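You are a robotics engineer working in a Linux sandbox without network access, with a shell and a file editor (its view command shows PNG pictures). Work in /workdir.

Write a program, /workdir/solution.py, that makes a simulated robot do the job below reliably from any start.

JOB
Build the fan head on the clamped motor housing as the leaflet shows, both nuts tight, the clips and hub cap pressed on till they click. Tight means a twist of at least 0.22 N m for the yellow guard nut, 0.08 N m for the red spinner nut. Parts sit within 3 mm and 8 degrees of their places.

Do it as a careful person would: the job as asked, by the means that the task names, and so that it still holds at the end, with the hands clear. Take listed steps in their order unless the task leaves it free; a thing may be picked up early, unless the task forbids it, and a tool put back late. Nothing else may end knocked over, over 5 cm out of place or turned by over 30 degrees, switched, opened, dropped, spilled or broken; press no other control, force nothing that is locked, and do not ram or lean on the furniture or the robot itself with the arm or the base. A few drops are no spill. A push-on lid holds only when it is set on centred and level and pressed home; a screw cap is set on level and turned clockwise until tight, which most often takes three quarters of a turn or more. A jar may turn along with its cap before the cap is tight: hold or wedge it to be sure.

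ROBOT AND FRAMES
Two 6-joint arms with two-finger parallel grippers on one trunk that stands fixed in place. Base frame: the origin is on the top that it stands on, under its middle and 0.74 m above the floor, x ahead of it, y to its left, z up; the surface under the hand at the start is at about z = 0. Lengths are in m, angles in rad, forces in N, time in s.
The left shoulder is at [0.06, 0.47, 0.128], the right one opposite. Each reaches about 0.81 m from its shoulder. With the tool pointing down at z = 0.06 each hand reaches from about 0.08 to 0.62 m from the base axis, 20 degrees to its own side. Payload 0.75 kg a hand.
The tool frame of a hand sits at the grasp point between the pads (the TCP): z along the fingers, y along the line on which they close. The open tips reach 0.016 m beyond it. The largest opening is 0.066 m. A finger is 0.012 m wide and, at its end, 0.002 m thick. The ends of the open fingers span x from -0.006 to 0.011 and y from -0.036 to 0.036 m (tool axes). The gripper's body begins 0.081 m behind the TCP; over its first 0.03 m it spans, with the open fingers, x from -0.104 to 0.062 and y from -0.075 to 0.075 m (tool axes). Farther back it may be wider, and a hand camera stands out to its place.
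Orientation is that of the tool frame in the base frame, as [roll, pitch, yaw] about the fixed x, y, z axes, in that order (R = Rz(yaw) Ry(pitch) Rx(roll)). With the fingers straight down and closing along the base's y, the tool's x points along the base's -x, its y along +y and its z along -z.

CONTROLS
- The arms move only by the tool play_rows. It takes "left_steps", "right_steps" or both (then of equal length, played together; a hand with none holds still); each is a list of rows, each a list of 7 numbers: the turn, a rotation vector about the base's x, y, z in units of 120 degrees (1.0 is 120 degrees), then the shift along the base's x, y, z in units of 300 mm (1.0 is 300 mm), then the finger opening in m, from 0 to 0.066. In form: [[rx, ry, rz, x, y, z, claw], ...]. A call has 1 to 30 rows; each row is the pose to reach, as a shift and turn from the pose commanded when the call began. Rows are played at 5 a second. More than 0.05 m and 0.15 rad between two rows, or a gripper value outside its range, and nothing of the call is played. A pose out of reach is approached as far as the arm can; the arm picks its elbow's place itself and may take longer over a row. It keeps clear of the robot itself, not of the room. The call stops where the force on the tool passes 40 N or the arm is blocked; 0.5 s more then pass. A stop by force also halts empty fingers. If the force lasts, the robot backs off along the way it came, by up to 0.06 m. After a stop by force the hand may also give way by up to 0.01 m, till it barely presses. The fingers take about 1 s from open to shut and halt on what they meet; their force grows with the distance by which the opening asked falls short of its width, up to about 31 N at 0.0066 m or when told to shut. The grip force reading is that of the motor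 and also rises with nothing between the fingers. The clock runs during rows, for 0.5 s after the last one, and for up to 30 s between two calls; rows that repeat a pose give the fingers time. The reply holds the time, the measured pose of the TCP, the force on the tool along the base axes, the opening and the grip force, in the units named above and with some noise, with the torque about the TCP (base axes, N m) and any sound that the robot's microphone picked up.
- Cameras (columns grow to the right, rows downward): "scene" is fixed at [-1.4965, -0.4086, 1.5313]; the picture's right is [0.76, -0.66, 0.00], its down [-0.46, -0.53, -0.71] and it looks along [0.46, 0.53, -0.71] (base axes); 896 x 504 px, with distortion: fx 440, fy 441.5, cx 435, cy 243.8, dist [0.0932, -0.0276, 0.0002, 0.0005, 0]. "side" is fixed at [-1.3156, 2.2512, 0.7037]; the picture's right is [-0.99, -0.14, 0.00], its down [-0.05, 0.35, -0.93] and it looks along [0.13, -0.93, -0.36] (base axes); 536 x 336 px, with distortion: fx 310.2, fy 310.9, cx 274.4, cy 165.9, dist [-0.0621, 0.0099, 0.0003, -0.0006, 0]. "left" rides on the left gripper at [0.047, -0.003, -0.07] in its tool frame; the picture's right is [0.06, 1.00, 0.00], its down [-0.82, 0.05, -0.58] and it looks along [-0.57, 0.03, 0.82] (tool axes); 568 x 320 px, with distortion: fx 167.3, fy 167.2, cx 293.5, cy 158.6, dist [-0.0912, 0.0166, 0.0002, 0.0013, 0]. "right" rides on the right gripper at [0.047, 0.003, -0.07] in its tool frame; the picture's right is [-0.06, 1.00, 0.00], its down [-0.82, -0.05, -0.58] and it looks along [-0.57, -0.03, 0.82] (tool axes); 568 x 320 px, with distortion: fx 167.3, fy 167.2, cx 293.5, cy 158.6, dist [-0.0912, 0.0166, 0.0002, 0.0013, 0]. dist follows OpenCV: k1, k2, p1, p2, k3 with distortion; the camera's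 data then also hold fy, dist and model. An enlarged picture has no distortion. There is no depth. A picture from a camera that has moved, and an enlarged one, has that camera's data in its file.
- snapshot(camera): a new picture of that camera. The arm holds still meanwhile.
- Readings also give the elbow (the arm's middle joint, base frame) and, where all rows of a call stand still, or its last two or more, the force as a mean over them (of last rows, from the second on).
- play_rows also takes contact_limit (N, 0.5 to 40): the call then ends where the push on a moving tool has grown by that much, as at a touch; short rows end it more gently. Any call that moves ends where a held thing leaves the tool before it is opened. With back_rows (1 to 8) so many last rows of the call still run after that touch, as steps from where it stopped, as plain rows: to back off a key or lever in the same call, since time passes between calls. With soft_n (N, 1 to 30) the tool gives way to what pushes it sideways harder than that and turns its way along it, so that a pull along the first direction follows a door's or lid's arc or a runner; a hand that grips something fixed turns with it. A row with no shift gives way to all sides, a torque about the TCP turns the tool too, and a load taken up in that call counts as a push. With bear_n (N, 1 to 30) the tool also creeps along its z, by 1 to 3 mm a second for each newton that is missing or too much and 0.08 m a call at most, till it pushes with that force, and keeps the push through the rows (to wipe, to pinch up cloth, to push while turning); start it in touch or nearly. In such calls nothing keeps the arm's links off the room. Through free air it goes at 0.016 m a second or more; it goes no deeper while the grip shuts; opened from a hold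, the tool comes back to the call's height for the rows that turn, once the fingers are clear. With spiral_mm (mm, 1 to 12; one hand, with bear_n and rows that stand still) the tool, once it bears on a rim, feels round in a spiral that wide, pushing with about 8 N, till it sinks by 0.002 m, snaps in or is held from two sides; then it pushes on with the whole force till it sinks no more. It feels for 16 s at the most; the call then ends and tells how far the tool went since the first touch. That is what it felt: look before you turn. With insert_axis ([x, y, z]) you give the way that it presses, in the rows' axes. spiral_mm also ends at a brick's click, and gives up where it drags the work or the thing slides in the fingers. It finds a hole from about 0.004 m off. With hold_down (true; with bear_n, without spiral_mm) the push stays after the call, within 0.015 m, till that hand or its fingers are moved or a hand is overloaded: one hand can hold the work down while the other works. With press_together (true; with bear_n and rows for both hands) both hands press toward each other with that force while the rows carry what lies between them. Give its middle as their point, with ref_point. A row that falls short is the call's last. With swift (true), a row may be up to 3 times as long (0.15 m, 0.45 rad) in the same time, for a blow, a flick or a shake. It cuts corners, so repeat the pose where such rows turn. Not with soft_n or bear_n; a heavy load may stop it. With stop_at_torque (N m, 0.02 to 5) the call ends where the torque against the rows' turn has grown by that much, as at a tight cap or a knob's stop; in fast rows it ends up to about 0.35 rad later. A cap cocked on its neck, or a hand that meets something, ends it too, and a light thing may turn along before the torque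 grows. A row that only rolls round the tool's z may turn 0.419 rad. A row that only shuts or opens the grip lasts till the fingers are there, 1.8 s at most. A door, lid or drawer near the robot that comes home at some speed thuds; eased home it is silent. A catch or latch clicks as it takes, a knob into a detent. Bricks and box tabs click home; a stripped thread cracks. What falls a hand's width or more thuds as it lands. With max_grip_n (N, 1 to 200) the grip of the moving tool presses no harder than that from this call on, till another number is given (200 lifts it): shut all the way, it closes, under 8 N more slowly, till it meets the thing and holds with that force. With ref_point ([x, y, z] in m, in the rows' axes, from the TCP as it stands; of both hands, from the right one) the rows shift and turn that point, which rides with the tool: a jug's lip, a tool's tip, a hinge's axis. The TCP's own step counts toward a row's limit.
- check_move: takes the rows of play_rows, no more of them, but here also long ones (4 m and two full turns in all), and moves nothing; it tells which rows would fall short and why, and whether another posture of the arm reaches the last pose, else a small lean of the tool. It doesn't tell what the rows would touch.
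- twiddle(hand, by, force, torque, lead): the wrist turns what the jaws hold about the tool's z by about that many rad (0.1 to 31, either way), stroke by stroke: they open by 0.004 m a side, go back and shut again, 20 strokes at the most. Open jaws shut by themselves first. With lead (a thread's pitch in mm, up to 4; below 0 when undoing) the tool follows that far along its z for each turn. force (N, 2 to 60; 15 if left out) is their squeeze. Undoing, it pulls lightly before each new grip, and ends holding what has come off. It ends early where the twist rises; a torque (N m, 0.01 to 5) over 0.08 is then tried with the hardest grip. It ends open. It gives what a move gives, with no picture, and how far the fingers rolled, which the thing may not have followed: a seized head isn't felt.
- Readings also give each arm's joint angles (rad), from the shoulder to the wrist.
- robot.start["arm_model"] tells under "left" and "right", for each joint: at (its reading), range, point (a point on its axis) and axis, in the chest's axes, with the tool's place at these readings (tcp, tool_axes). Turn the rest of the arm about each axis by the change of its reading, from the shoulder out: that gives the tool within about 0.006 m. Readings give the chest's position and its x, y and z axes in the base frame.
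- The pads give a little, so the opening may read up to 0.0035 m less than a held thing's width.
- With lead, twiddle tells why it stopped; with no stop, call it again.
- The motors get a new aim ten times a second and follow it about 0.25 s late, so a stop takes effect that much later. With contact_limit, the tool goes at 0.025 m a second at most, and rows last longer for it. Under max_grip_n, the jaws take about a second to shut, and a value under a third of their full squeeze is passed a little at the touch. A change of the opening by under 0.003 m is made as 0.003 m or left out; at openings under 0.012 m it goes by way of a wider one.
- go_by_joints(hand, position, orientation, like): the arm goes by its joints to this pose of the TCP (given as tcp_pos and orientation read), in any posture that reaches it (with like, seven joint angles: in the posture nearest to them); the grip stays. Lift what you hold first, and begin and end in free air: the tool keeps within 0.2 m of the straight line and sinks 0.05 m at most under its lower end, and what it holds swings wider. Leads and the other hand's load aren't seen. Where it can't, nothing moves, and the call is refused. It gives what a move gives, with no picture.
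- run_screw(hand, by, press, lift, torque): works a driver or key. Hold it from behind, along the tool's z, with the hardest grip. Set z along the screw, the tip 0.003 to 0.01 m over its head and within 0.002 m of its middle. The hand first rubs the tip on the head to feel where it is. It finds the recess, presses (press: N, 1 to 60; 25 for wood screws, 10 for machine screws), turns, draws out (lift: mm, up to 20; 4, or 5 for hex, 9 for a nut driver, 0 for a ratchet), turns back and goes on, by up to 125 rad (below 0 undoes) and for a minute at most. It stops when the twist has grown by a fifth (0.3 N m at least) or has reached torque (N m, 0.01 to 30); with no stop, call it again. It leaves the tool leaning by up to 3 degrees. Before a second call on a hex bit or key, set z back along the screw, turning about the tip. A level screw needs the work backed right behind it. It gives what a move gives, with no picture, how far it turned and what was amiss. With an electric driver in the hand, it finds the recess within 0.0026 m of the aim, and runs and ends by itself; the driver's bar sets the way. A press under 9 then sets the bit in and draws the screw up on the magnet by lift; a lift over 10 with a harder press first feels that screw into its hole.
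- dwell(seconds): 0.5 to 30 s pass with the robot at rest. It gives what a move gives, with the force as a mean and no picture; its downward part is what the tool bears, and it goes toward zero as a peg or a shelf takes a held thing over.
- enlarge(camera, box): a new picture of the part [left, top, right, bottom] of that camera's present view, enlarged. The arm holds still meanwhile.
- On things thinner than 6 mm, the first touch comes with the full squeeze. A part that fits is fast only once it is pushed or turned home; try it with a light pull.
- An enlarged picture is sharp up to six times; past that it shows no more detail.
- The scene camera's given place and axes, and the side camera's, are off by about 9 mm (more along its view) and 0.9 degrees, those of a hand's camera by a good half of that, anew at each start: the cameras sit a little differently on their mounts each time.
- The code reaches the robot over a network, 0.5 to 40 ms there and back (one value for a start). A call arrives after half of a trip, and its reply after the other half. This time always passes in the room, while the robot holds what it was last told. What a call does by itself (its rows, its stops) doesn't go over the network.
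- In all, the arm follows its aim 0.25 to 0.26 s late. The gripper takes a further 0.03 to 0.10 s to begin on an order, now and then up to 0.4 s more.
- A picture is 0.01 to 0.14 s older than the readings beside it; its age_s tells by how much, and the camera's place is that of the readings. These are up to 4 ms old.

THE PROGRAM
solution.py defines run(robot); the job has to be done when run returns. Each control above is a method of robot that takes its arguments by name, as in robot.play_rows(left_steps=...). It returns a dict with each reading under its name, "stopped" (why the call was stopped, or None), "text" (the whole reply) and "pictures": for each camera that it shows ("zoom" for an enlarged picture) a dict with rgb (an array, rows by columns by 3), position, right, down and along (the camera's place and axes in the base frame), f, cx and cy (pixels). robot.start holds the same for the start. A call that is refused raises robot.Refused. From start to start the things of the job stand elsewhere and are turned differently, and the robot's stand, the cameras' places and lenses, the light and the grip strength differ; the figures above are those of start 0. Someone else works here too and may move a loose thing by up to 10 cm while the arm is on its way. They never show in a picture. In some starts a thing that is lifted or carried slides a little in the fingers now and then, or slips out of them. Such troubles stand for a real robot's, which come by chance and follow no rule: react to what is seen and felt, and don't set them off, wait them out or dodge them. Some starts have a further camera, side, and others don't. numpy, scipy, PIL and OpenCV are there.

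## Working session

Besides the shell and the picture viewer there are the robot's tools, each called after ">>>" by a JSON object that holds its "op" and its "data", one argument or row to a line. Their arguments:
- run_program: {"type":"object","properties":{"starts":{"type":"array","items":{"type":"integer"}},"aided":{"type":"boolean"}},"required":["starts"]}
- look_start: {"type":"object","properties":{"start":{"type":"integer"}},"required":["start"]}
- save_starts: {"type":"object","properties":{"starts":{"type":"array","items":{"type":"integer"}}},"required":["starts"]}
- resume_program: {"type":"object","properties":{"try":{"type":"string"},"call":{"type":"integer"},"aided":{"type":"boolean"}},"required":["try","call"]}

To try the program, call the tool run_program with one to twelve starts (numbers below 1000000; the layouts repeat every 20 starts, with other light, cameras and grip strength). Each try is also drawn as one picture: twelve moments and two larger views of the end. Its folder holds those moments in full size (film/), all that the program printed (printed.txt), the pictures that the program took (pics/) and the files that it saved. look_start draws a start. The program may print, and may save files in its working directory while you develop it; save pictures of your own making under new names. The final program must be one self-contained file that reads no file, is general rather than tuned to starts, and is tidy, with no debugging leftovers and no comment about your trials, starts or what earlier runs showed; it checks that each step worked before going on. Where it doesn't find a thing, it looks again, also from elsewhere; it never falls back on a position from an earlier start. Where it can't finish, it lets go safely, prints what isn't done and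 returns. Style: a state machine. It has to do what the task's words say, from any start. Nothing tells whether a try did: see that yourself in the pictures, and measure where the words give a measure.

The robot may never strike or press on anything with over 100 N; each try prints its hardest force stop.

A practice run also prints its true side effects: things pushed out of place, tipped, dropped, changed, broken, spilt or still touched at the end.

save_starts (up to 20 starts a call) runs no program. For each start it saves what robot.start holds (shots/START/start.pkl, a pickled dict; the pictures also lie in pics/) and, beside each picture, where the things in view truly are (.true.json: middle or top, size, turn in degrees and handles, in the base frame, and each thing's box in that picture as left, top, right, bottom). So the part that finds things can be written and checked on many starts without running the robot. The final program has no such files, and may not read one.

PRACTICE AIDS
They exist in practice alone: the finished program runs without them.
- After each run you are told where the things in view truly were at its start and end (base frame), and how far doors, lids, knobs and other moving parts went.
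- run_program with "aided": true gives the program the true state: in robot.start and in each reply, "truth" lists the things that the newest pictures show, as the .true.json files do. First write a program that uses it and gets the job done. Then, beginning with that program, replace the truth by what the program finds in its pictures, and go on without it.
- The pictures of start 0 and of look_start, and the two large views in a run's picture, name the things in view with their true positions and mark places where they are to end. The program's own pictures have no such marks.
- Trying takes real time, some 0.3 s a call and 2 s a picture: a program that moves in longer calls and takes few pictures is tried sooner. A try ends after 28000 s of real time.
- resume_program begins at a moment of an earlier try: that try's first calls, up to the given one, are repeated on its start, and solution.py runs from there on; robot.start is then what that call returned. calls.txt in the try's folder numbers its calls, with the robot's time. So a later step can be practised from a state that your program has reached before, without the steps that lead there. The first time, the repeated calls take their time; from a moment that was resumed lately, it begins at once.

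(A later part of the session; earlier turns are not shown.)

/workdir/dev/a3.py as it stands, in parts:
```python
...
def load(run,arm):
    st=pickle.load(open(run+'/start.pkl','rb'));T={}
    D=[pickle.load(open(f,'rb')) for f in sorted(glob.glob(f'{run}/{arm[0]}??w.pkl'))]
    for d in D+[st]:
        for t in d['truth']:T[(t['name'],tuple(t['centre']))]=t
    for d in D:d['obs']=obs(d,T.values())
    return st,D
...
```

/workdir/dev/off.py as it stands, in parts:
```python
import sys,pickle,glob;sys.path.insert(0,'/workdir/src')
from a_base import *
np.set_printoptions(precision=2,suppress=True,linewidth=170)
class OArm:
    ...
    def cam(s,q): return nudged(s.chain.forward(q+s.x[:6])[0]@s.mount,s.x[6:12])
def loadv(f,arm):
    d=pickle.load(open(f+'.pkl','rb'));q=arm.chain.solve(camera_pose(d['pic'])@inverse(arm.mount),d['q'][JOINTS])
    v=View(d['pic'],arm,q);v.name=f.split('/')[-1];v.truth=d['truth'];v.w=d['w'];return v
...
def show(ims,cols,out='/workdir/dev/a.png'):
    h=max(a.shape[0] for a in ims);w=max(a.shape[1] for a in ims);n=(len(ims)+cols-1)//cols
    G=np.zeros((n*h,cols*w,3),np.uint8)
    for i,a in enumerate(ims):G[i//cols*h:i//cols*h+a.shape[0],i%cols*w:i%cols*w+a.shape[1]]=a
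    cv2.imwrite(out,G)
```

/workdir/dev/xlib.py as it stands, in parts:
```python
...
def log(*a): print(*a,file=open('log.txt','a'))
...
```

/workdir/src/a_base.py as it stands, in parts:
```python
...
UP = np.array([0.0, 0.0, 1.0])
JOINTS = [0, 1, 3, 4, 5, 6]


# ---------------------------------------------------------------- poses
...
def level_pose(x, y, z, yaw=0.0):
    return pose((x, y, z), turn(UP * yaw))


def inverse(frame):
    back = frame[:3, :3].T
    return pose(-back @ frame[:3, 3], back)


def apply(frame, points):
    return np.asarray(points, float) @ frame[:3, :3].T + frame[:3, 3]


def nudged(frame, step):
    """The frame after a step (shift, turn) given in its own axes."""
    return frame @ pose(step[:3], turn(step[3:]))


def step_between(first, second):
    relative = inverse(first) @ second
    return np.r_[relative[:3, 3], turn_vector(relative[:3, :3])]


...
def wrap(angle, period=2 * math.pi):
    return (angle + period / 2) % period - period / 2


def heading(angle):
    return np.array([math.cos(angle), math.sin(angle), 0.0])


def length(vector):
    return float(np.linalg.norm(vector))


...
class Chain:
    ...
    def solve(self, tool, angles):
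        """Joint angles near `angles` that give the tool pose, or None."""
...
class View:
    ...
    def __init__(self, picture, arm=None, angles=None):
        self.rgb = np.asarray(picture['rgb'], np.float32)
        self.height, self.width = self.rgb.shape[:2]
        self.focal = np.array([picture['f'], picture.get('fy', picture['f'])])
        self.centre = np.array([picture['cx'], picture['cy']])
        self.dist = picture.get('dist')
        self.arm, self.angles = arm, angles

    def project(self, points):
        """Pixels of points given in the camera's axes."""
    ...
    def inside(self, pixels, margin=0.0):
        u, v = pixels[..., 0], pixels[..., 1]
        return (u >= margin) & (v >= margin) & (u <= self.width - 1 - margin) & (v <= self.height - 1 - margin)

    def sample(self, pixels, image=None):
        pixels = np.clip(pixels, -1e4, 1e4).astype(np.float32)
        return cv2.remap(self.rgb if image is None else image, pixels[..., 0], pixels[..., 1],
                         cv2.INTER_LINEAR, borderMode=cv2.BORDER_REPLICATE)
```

View /workdir/dev/a.png

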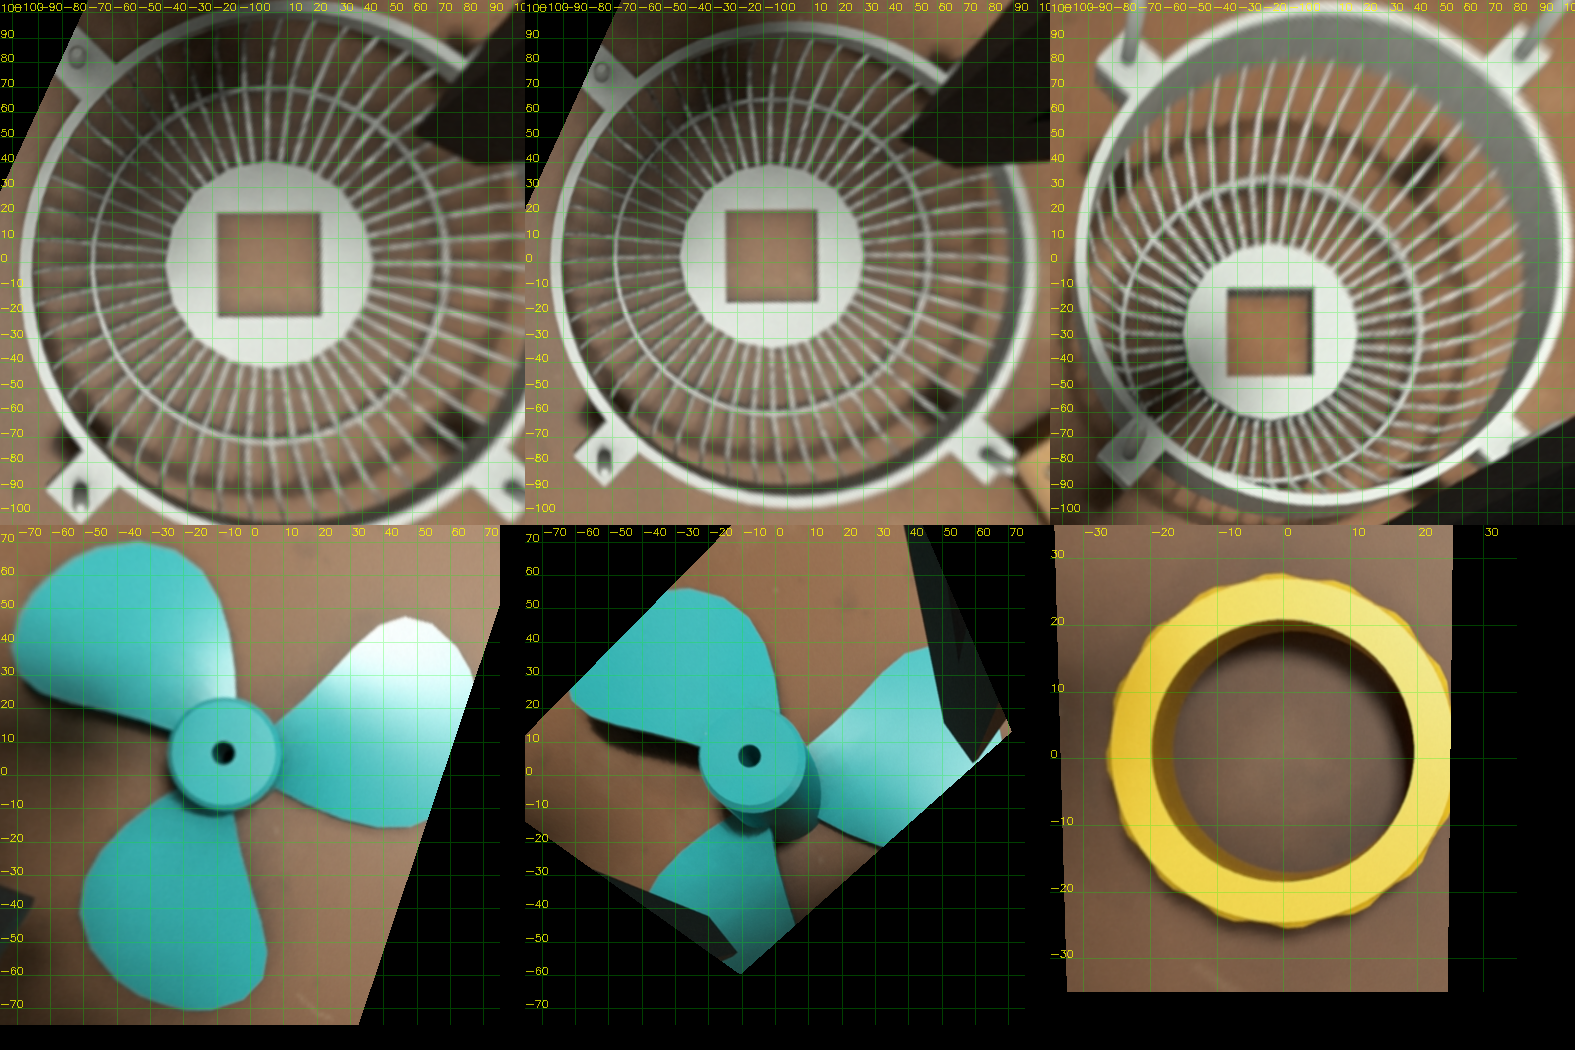

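```bash
cd /workdir; cat > src/b_shapes.py <<'E'

# ---------------------------------------------------------------- shapes
# Each shape draws, in its own frame (origin under its middle, z up), the edges that an eye sees of it.
# An edge's kind names what its inner side has more of than its outer side.

class Outline:
    def __init__(self, eye):
        self.eye = eye
        self.pieces = []

    def add(self, points, along, outward, kind, seen=True):
        size = points.shape
        self.pieces.append((points, np.broadcast_to(along, size), np.broadcast_to(outward, size),
                            np.full(size[0], kind, object), np.broadcast_to(seen, size[0])))

    def ring(self, radius, z, kind, half=None, at=(0.0, 0.0), count=40, hole=False, where=None):
        """A level circle; `half` keeps only its 'near' or its 'far' side."""
        angles = (np.arange(count) + 0.5) * 2 * math.pi / count
        radial = np.c_[np.cos(angles), np.sin(angles), np.zeros(count)]
        points = radial * radius + [at[0], at[1], z]
        sight = self.eye - points
        facing = np.sum(sight * radial, 1) / np.linalg.norm(sight, axis=1)
        seen = {None: True, 'near': facing > 0.08, 'far': facing < -0.01}[half]
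        if where is not None:
            seen = seen & where(angles)
        self.add(points, np.cross(UP, radial), -radial if hole else radial, kind, seen)

    def line(self, first, second, outward, kind, count=8, seen=True):
        first, second = np.array(first, float), np.array(second, float)
        share = (np.arange(count)[:, None] + 0.5) / count
        self.add(first + share * (second - first), (second - first) / length(second - first), outward, kind, seen)

    def flanks(self, radius, low, high, kind, at=(0.0, 0.0), count=6):
        """The two side edges of an upright cylinder."""
        away = self.eye[:2] - at
        spread = math.acos(min(1.0, radius / max(length(away), 1e-6)))
        steep = length(away) - radius > 0.15 * abs(self.eye[2] - high)
        for side in (-1, 1):
            radial = heading(math.atan2(away[1], away[0]) + side * spread)
            foot = radial * radius + [at[0], at[1], 0]
            self.line(foot + UP * low, foot + UP * high, radial, kind, count, steep)

    def drum(self, radius, height, kind, bevel=0.0):
        """The silhouette of a standing cylinder with a bevelled top edge."""
        self.ring(radius, height - bevel, kind, 'far')
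        self.ring(radius, 0.0, kind, 'near')
        self.flanks(radius, 0.001, height - bevel - 0.001, kind)

    def arrays(self):
        return [np.concatenate(column) for column in zip(*self.pieces)]


class Shape:
    period = None   # turn about z after which it looks the same; None if it is round
    solids = ()     # upright cylinders (x, y, radius, low, high) that hide what lies behind them


class Housing(Shape):
    name = 'motor housing'
    period = math.pi
    board_x, board_y, board_z = 0.060, 0.070, 0.014
    radius, shoulder = 0.035, 0.072
    bore, neck, top = 0.0155, 0.018, 0.087
    size = 0.085
    solids = ((0, 0, 0.034, 0.045, 0.071), (0, 0, 0.032, 0.015, 0.045), (0, 0, 0.0185, 0.073, 0.086),
              (0.040, 0, 0.018, 0.032, 0.060), (-0.008, 0.043, 0.020, 0.015, 0.042), (0.008, 0.043, 0.020, 0.015, 0.042),
              (-0.008, -0.043, 0.020, 0.015, 0.042), (0.008, -0.043, 0.020, 0.015, 0.042))

    def draw(self, out):
        x, y, z = self.board_x, self.board_y, self.board_z
        for side in (-1, 1):
            out.line((side * x, -y, z), (side * x, y, z), (side, 0, 0), 'bright', 20)
            out.line((-x, side * y, z), (x, side * y, z), (0, side, 0), 'bright', 20)
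        out.ring(self.radius, self.shoulder, 'white', 'far', count=56, where=lambda a: np.cos(a) < 0.85)
        out.ring(self.radius, self.shoulder, 'white', 'near', count=40, where=lambda a: np.cos(a) < 0.85)
        out.ring(self.bore, self.top, 'white', hole=True, count=32)


class RearGuard(Shape):
    name = 'grey rear guard'
    period = math.pi / 2
    plate, plate_z, hole = 0.041, 0.002, 0.0205
    rim_in, rim_out, rim_z = 0.093, 0.097, 0.030
    tab_end, tab_half, tab_z = 0.117, 0.008, 0.030
    pin_ring, pin_radius, pin_top = 0.108, 0.003, 0.044
    size = 0.115

    def draw(self, out):
        def between_tabs(angles):
            return np.abs(wrap(angles - math.pi / 4, math.pi / 2)) > 0.14
        out.ring(self.rim_out, self.rim_z, 'white', 'far', count=96, where=between_tabs)
        out.ring(self.rim_out, self.rim_z, 'white', 'near', count=64, where=between_tabs)
        out.ring(self.rim_in, self.rim_z, 'white', count=64, hole=True)
        for quarter in range(4):
            normal, side = heading(quarter * math.pi / 2), heading((quarter + 1) * math.pi / 2)
            middle = normal * self.hole + UP * self.plate_z
            out.line(middle - side * 0.018, middle + side * 0.018, -normal, 'white', 8)
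            radial, across = heading((quarter + 0.5) * math.pi / 2), heading((quarter + 1.5) * math.pi / 2)
            root, end = radial * (self.rim_out + 0.003) + UP * self.tab_z, radial * self.tab_end + UP * self.tab_z
            out.line(end - across * 0.007, end + across * 0.007, radial, 'white', 4)
            for sign in (-1, 1):
                edge = sign * across * self.tab_half
                out.line(root + edge, end + edge - radial * 0.001, sign * across, 'white', 5)


class FrontGuard(Shape):
    name = 'white front guard'
    period = math.pi / 2
    rim_out, rim_z, rim_low = 0.097, 0.003, 0.0
    eye_ring, eye_out, eye_in, eye_z = 0.108, 0.009, 0.004, 0.003
    boss, boss_low, top = 0.017, 0.043, 0.051
    size = 0.115
    solids = ((0, 0, 0.085, 0.008, 0.022), (0, 0, 0.06, 0.022, 0.036), (0, 0, 0.0165, 0.042, 0.050))

    def draw(self, out):
        def between_eyes(angles):
            return np.abs(wrap(angles - math.pi / 4, math.pi / 2)) > 0.1
        out.ring(self.rim_out, self.rim_z, 'white', 'far', count=80, where=between_eyes)
        out.ring(self.rim_out, self.rim_low, 'white', 'near', count=80, where=between_eyes)
        out.ring(self.boss, self.top, 'white', 'near', count=32)
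        out.flanks(self.boss, self.boss_low + 0.002, self.top - 0.001, 'dark', count=3)
        for quarter in range(4):
            angle = (quarter + 0.5) * math.pi / 2
            at = heading(angle)[:2] * self.eye_ring
            out.ring(self.eye_out, self.eye_z, 'white', at=at, count=16, where=lambda a: np.cos(a - angle) > -0.6)
            out.ring(self.eye_in, self.eye_z, 'white', at=at, count=10, hole=True)


class Motor(Shape):
    name = 'fan motor'
    period = math.pi
    radius, flat, body_top, foot = 0.0138, 0.0108, 0.036, 0.004
    collar, collar_top = 0.007, 0.047
    shaft, top = 0.0028, 0.077
    size = 0.045
    solids = ((0, 0, 0.0065, 0.037, 0.046), (0, 0, 0.003, 0.047, 0.077))

    def draw(self, out):
        out.ring(self.collar, self.collar_top, 'brass', 'far', count=24)
        out.ring(self.collar, self.body_top, 'brass', 'near', count=24)
        out.flanks(self.collar, self.body_top + 0.001, self.collar_top - 0.001, 'brass', count=5)


class GuardNut(Shape):
    name = 'yellow guard nut'
    radius, bore, top, bevel, crown = 0.026, 0.0195, 0.013, 0.0008, 0.0255
    size = 0.028

    def draw(self, out):
        out.drum(self.radius, self.top, 'yellow', self.bevel)
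        out.ring(self.bore, self.top, 'yellow', 'near', hole=True, where=lambda a: self.sees_through(out.eye, a, 1))
        out.ring(self.bore, 0.0, 'yellow', 'far', hole=True, where=lambda a: self.sees_through(out.eye, a, 0))
        out.ring(self.bore, self.top, 'bright', 'far', hole=True)

    def sees_through(self, eye, angles, level):
        points = np.c_[np.cos(angles) * self.bore, np.sin(angles) * self.bore, np.full(len(angles), level * self.top)]
        sight = eye - points
        other = points + sight * (1 - 2 * level) * self.top / sight[:, 2:]
        return np.linalg.norm(other[:, :2], axis=1) < self.bore - 0.001


class Rotor(Shape):
    name = 'teal rotor'
    period = 2 * math.pi / 3
    hub, bore, top, bevel = 0.0155, 0.003, 0.020, 0.001
    size = 0.03

    def draw(self, out):
        out.ring(self.bore, self.top, 'bright', hole=True, count=24)
        out.ring(self.hub, self.top - self.bevel, 'bright', 'near', count=32)


class SpinnerNut(Shape):
    name = 'red spinner nut'
    radius, top, bevel = 0.012, 0.015, 0.003
    size = 0.016

    def draw(self, out):
        out.drum(self.radius, self.top, 'red', self.bevel)


class Clip(Shape):
    name = 'blue guard clip'
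    radius, top, bevel, crown = 0.007, 0.014, 0.001, 0.006
    size = 0.012

    def draw(self, out):
        out.drum(self.radius, self.top, 'blue', self.bevel)
        out.ring(self.radius, self.top - self.bevel, 'bright', 'near', count=24)


class HubCap(Shape):
    name = 'teal hub cap'
    radius, top, bevel = 0.021, 0.014, 0.002
    badge_in, badge_out, badge_z = 0.0105, 0.013, 0.0135
    size = 0.024

    def draw(self, out):
        out.drum(self.radius, self.top, 'teal', self.bevel)
        out.ring(self.badge_in, self.badge_z, 'teal', count=24)
        out.ring(self.badge_out, self.badge_z, 'teal', count=24, hole=True)
E
cat > src/c_fit.py <<'E'

# ---------------------------------------------------------------- fitting shapes to pictures

def colour_map(rgb, kind):
    """Per pixel, how much there is of what an edge of this kind encloses."""
    if kind == 'white':
        return np.log(rgb[..., 2] + 25)
    if kind == 'bright':
        return np.log(rgb.sum(-1) / 3 + 20) * 1.5
    if kind == 'dark':
        return -np.log(rgb.max(-1) + 15)
    red, green, blue = np.moveaxis(rgb / (rgb.sum(-1, keepdims=True) + 15), -1, 0)
    amount, low, high = {
        'blue': lambda: (blue - np.maximum(red, green), -0.05, 0.16),
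        'teal': lambda: (np.minimum(green, blue) - red, -0.08, 0.12),
        'red': lambda: (red - green - 1.5 * np.abs(green - blue), 0.06, 0.34),
        'yellow': lambda: (np.minimum(red, green) - blue, 0.11, 0.26),
        'brass': lambda: (np.minimum(red, green) - blue, 0.10, 0.24)}[kind]()
    return np.clip((amount - low) / (high - low), 0, 1)


def hidden_by(solids, eye, points, margin=0.0):
    """Which points lie behind one of the upright cylinders; all in the cylinders' frame."""
    hidden = np.zeros(len(points), bool)
    sight = eye - points
    rise = np.where(np.abs(sight[:, 2]) < 1e-6, 1e-6, sight[:, 2])
    for x, y, radius, low, high in solids:
        ends = (np.array([[low - margin], [high + margin]]) - points[:, 2]) / rise
        first, last = np.maximum(ends.min(0), 0), np.minimum(ends.max(0), 1)
        offset = points[:, :2] - [x, y]
        nearest = -np.sum(offset * sight[:, :2], 1) / (np.sum(sight[:, :2] ** 2, 1) + 1e-12)
        gap = offset + np.clip(nearest, first, last)[:, None] * sight[:, :2]
        hidden |= (first < last) & (np.linalg.norm(gap, axis=1) < radius + margin)
    return hidden


class Edges:
    """The edge points of a shape that a view should show, with the shape at `frame` in the camera's axes."""

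    def __init__(self, view, shape, frame, hiders=()):
        eye = inverse(frame)[:3, 3]
        outline = Outline(eye)
        shape.draw(outline)
        points, along, outward, kinds, seen = outline.arrays()
        spots = apply(frame, points)
        seen = seen & ~hidden_by(shape.solids, eye, points) & (spots[:, 2] > 0.4 * np.abs(spots[:, :2]).max(1))
        for hider in hiders:
            seen &= ~hider(spots)
        self.index = np.flatnonzero(seen & view.inside(view.project(spots), 4))
        self.points, self.kinds = points[self.index], kinds[self.index]
        self.pixels = view.project(spots[self.index])
        tangent = view.project(apply(frame, self.points + along[self.index] * 1e-4)) - self.pixels
        normal = tangent[:, ::-1] * [1, -1] / (np.linalg.norm(tangent, axis=1)[:, None] + 1e-12)
        outer = view.project(apply(frame, self.points + outward[self.index] * 1e-4)) - self.pixels
        self.normals = normal * np.where(np.sum(normal * outer, 1) < 0, -1, 1)[:, None]
        self.motion = np.stack([view.project(apply(nudged(frame, step * 1e-4), self.points)) - self.pixels
                                for step in np.eye(6)], -1) / 1e-4
        self.slopes = np.einsum('ij,ijk->ik', self.normals, self.motion)

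    def __len__(self):
        return len(self.index)

    def agreement(self, view, steps, blur):
        """For each candidate step of the shape, how well the picture's edges lie under the outline."""
        total = np.zeros(len(steps))
        for kind in set(self.kinds):
            mine = self.kinds == kind
            image = view.smoothed(kind, blur)
            spots = self.pixels[mine] + np.einsum('ijk,lk->lij', self.motion[mine], steps)
            reach = self.normals[mine] * max(1.5, 1.2 * blur)
            drop = view.sample(spots - reach, image) - view.sample(spots + reach, image)
            total += (np.tanh(drop / 0.3) * view.inside(spots)).sum(1)
        return total / len(self)

    def locate(self, view, reach):
        """Offsets along the normals at which the picture has these edges, and which were found."""
        offsets = np.arange(-reach - 4, reach + 4.01, 0.5)
        across = self.normals[:, ::-1] * [1, -1]
        spots = self.pixels[:, None] + offsets[:, None] * self.normals[:, None]
        profiles = sum(view.sample(spots + shift * across[:, None]) for shift in (-1.5, -0.5, 0.5, 1.5)) / 4
        amounts = np.zeros(profiles.shape[:2])
        for kind in set(self.kinds):
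            amounts[self.kinds == kind] = colour_map(profiles[self.kinds == kind], kind)
        drops = amounts[:, 5:-11] - amounts[:, 11:-5]
        best = np.argmax(np.tanh(drops / 0.6) * np.exp(-0.35 * (offsets[8:-8] / reach) ** 2), 1)
        rows = np.arange(len(self))
        window = profiles[rows[:, None], best[:, None] + np.arange(17)]
        contrast = window[:, 3] - window[:, 13]
        levels = np.einsum('ijk,ik->ij', window, contrast)
        slope = (levels[:, :-2] - levels[:, 2:])[:, 3:12]
        weight = np.maximum(slope - 0.5 * slope.max(1, keepdims=True), 0) + 1e-9
        found = (drops[rows, best] > 0.1) & (best > 0) & (best < drops.shape[1] - 1)
        return offsets[8 + best] + weight @ np.arange(-2, 2.01, 0.5) / weight.sum(1), found


class Sighting:
    """A shape fitted to one view: its frame in the camera's axes, and what the edges tell about it."""

    def __init__(self, view, shape, guess, spread, hiders=()):
        self.view, self.shape, self.frame = view, shape, guess
        self.share, self.count, self.scatter = 0.0, 0, math.inf
        self.information, self.pull = np.zeros((6, 6)), np.zeros(6)
        self.search(spread, hiders)
        self.refine(guess, np.linalg.inv(spread + 1e-12 * np.eye(6)), hiders)

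    def search(self, spread, hiders):
        """Coarse to fine, along the few motions that shift the outline most."""
        for _ in range(6):
            edges = Edges(self.view, self.shape, self.frame, hiders)
            if len(edges) < 6:
                return
            root = np.linalg.cholesky(spread + 1e-14 * np.eye(6))
            _, sizes, modes = np.linalg.svd(edges.slopes @ root / math.sqrt(len(edges)), full_matrices=False)
            if sizes[0] < 0.8:
                return
            blur = 1.0
            while np.prod(2 * np.floor(3 * sizes / blur) + 1) > 4000:
                blur *= math.sqrt(2)
            ticks = [np.arange(-(3 * size // blur), 3 * size // blur + 1) * blur / max(size, 1e-9) for size in sizes]
            grid = np.stack(np.meshgrid(*ticks), -1).reshape(-1, 6)
            grid = grid[np.sum(grid ** 2, 1) <= 11]
            steps = grid @ modes @ root.T
            score = edges.agreement(self.view, steps, blur) - 0.004 * np.sum(grid ** 2, 1)
            self.frame = nudged(self.frame, steps[np.argmax(score)])
            if blur == 1.0:
                return
            left = root @ modes.T * np.minimum(1, 0.8 * blur / np.maximum(sizes, 1e-9))
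            spread = left @ left.T

    def refine(self, guess, stiffness, hiders):
        for reach, tolerance in ((5, 3.0), (3, 2.0), (3, 1.5), (2.5, 1.5)):
            edges = Edges(self.view, self.shape, self.frame, hiders)
            if len(edges) < 6:
                return
            offsets, found = edges.locate(self.view, reach)
            so_far, step = step_between(guess, self.frame), np.zeros(6)
            for _ in range(4):
                misses = offsets - edges.slopes @ step
                weights = found * np.maximum(1 - (misses / tolerance) ** 2, 0) ** 2
                weighted = edges.slopes.T * weights / EDGE_NOISE ** 2 * min(1.0, 60 / len(edges))
                information = weighted @ edges.slopes
                step = np.linalg.solve(information + stiffness, weighted @ offsets - stiffness @ so_far)
            self.frame = nudged(self.frame, step)
        misses = offsets - edges.slopes @ step
        good = found & (np.abs(misses) < 1.2)
        self.edges, self.offsets, self.good = edges, offsets, good
        self.count, self.share = int(good.sum()), float(good.mean())
        self.scatter = float(np.sqrt(np.mean(misses[good] ** 2))) if good.any() else math.inf
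        self.information, self.pull = information, weighted @ misses
E
python3 - <<'E'
s=open('/workdir/src/a_base.py').read()
s=s.replace("JOINTS = [0, 1, 3, 4, 5, 6]\n","JOINTS = [0, 1, 3, 4, 5, 6]\nEDGE_NOISE = 0.8    # px\n")
s=s.replace("        self.arm, self.angles = arm, angles\n","        self.arm, self.angles = arm, angles\n        self.maps = {}\n")
s+='''
    def smoothed(self, kind, blur=1.0):
        if kind not in self.maps:
            self.maps[kind] = colour_map(cv2.GaussianBlur(self.rgb, (0, 0), 0.7), kind).astype(np.float32)
        return cv2.GaussianBlur(self.maps[kind], (0, 0), 0.6 * blur)
'''
open('/workdir/src/a_base.py','w').write(s)
s=open('/workdir/dev/off.py').read()
s=s.replace("from a_base import *","for _f in sorted(glob.glob('/workdir/src/[a-e]_*.py')): exec(compile(open(_f).read(),_f,'exec'),globals())")
s+='''
def overlay(sg,sc=1,hiders=(),frame=None,crop=False):
    v=sg.view;a=cv2.resize(v.rgb.clip(0,255).astype(np.uint8)[:,:,::-1],None,fx=sc,fy=sc,interpolation=cv2.INTER_CUBIC)
    if hasattr(sg,'edges'):
        e=sg.edges;P=v.project(apply(sg.frame,e.points))
        for p,g in zip(P,sg.good):cv2.circle(a,tuple(int(round(x*16)) for x in (p+.5)*sc-.5),16,(0,255,0) if g else (255,0,255),-1,cv2.LINE_AA,4)
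        if crop:
            lo=np.maximum((P.min(0)-15)*sc,0).astype(int);hi=((P.max(0)+15)*sc).astype(int);a=a[lo[1]:hi[1],lo[0]:hi[0]]
    a=np.ascontiguousarray(a[::-1,::-1]);cv2.putText(a,'%s %.2f %d %.2f'%(getattr(v,'name',''),sg.share,sg.count,sg.scatter),(3,14),0,0.45,(0,255,255),1)
    return a
def dark_hider(v):
    m=cv2.dilate(cv2.morphologyEx((cv2.GaussianBlur(v.rgb,(0,0),1).max(2)<38).astype(np.uint8),cv2.MORPH_OPEN,np.ones((11,11))),np.ones((7,7))).astype(np.float32)
    return lambda s: v.sample(v.project(s)[None],m)[0]>0.5
'''
open('/workdir/dev/off.py','w').write(s)
E
cat > dev/g3.py <<'E'
from off import *
import time
st=pickle.load(open('/workdir/runs/006_start4/start.pkl','rb'))
L=OArm(st,'left');L.x[:6]=np.array([-29.3,-1.25,-5.5,85.6,0,-86])*1e-3
L.x[6:9]=L.mount[:3,:3].T@(np.array([1.33,-1.47,.06])*1e-3);L.x[9:]=L.mount[:3,:3].T@np.radians([-.42,-.6,.81])
R=OArm(st,'right')
r='/workdir/runs/006_start4/'
ims=[]
W={'ho':(Housing(),level_pose(.312,.029,0)),'rg':(RearGuard(),level_pose(.214,.227,0,np.radians(-33))),'yn':(GuardNut(),level_pose(.436,.392,0)),'ro':(Rotor(),level_pose(.549,.225,0,np.radians(170))),
'fg':(FrontGuard(),level_pose(.218,-.223,0,np.radians(-162))),'cl':(Clip(),level_pose(.36,-.385,0)),'rn':(SpinnerNut(),level_pose(.448,-.292,0)),'hc':(HubCap(),level_pose(.489,-.399,0)),'mo':(Motor(),level_pose(.462,-.025,0,np.radians(42)))}
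W['hl']=W['ho']
if __name__=='__main__':
  for n in 'l_hl0z l_hl2z r_ho1z l_rg0z l_rg2z r_fg2z l_yn1z l_ro2z r_cl0z r_rn1z r_hc1z r_mo2z'.split():
    A=L if n[0]=='l' else R;v=loadv(r+n,A);sh,T=W[n[2:4]];t=time.time()
    S=np.diag([.002,.002,.002,.01,.01,.02] if A is L else [.005,.005,.005,.04,.04,.05])**2
    sg=Sighting(v,sh,inverse(A.cam(v.angles))@T,S,[dark_hider(v)]);print(n,time.time()-t,step_between(T,A.cam(v.angles)@sg.frame)*1e3)
    ims.append(overlay(sg))
  show(ims,3)
E
cd dev; python3 g3.py
```

```text
l_hl0z 0.03951144218444824 [-0.24  0.29 -1.31 -7.   -7.9   3.66]
l_hl2z 0.0349273681640625 [ -1.07  -0.32  -1.31 -11.13  -1.6   10.31]
r_ho1z 0.04322171211242676 [  6.45 -13.99  -3.38 -22.54  25.3   36.48]
l_rg0z 0.03807377815246582 [ 2.18 -0.49  0.25  0.8  -3.15 -0.56]
l_rg2z 0.040281057357788086 [ 1.8  -0.14  2.67 11.7  -1.47 -0.37]
r_fg2z 0.04809284210205078 [ -2.93 -12.28  -2.13  27.9  -14.02 -48.69]
l_yn1z 0.031583547592163086 [-1.18 -1.41  2.06 -0.34 -4.63 -0.  ]
l_ro2z 0.018103837966918945 [ 4.14 -3.52  5.44  8.74 13.98  0.02]
r_cl0z 0.03795456886291504 [-8.53 -9.31 13.91 31.34 34.73 -0.01]
r_rn1z 0.028984785079956055 [ -5.24 -11.4    8.02 -38.29  84.11  -0.07]
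r_hc1z 0.044873952865600586 [ -8.81  -6.38   9.93 -11.13  51.36   0.01]
r_mo2z 0.02024078369140625 [ -4.19 -12.76  -1.43  11.01 -18.6    0.  ]
```

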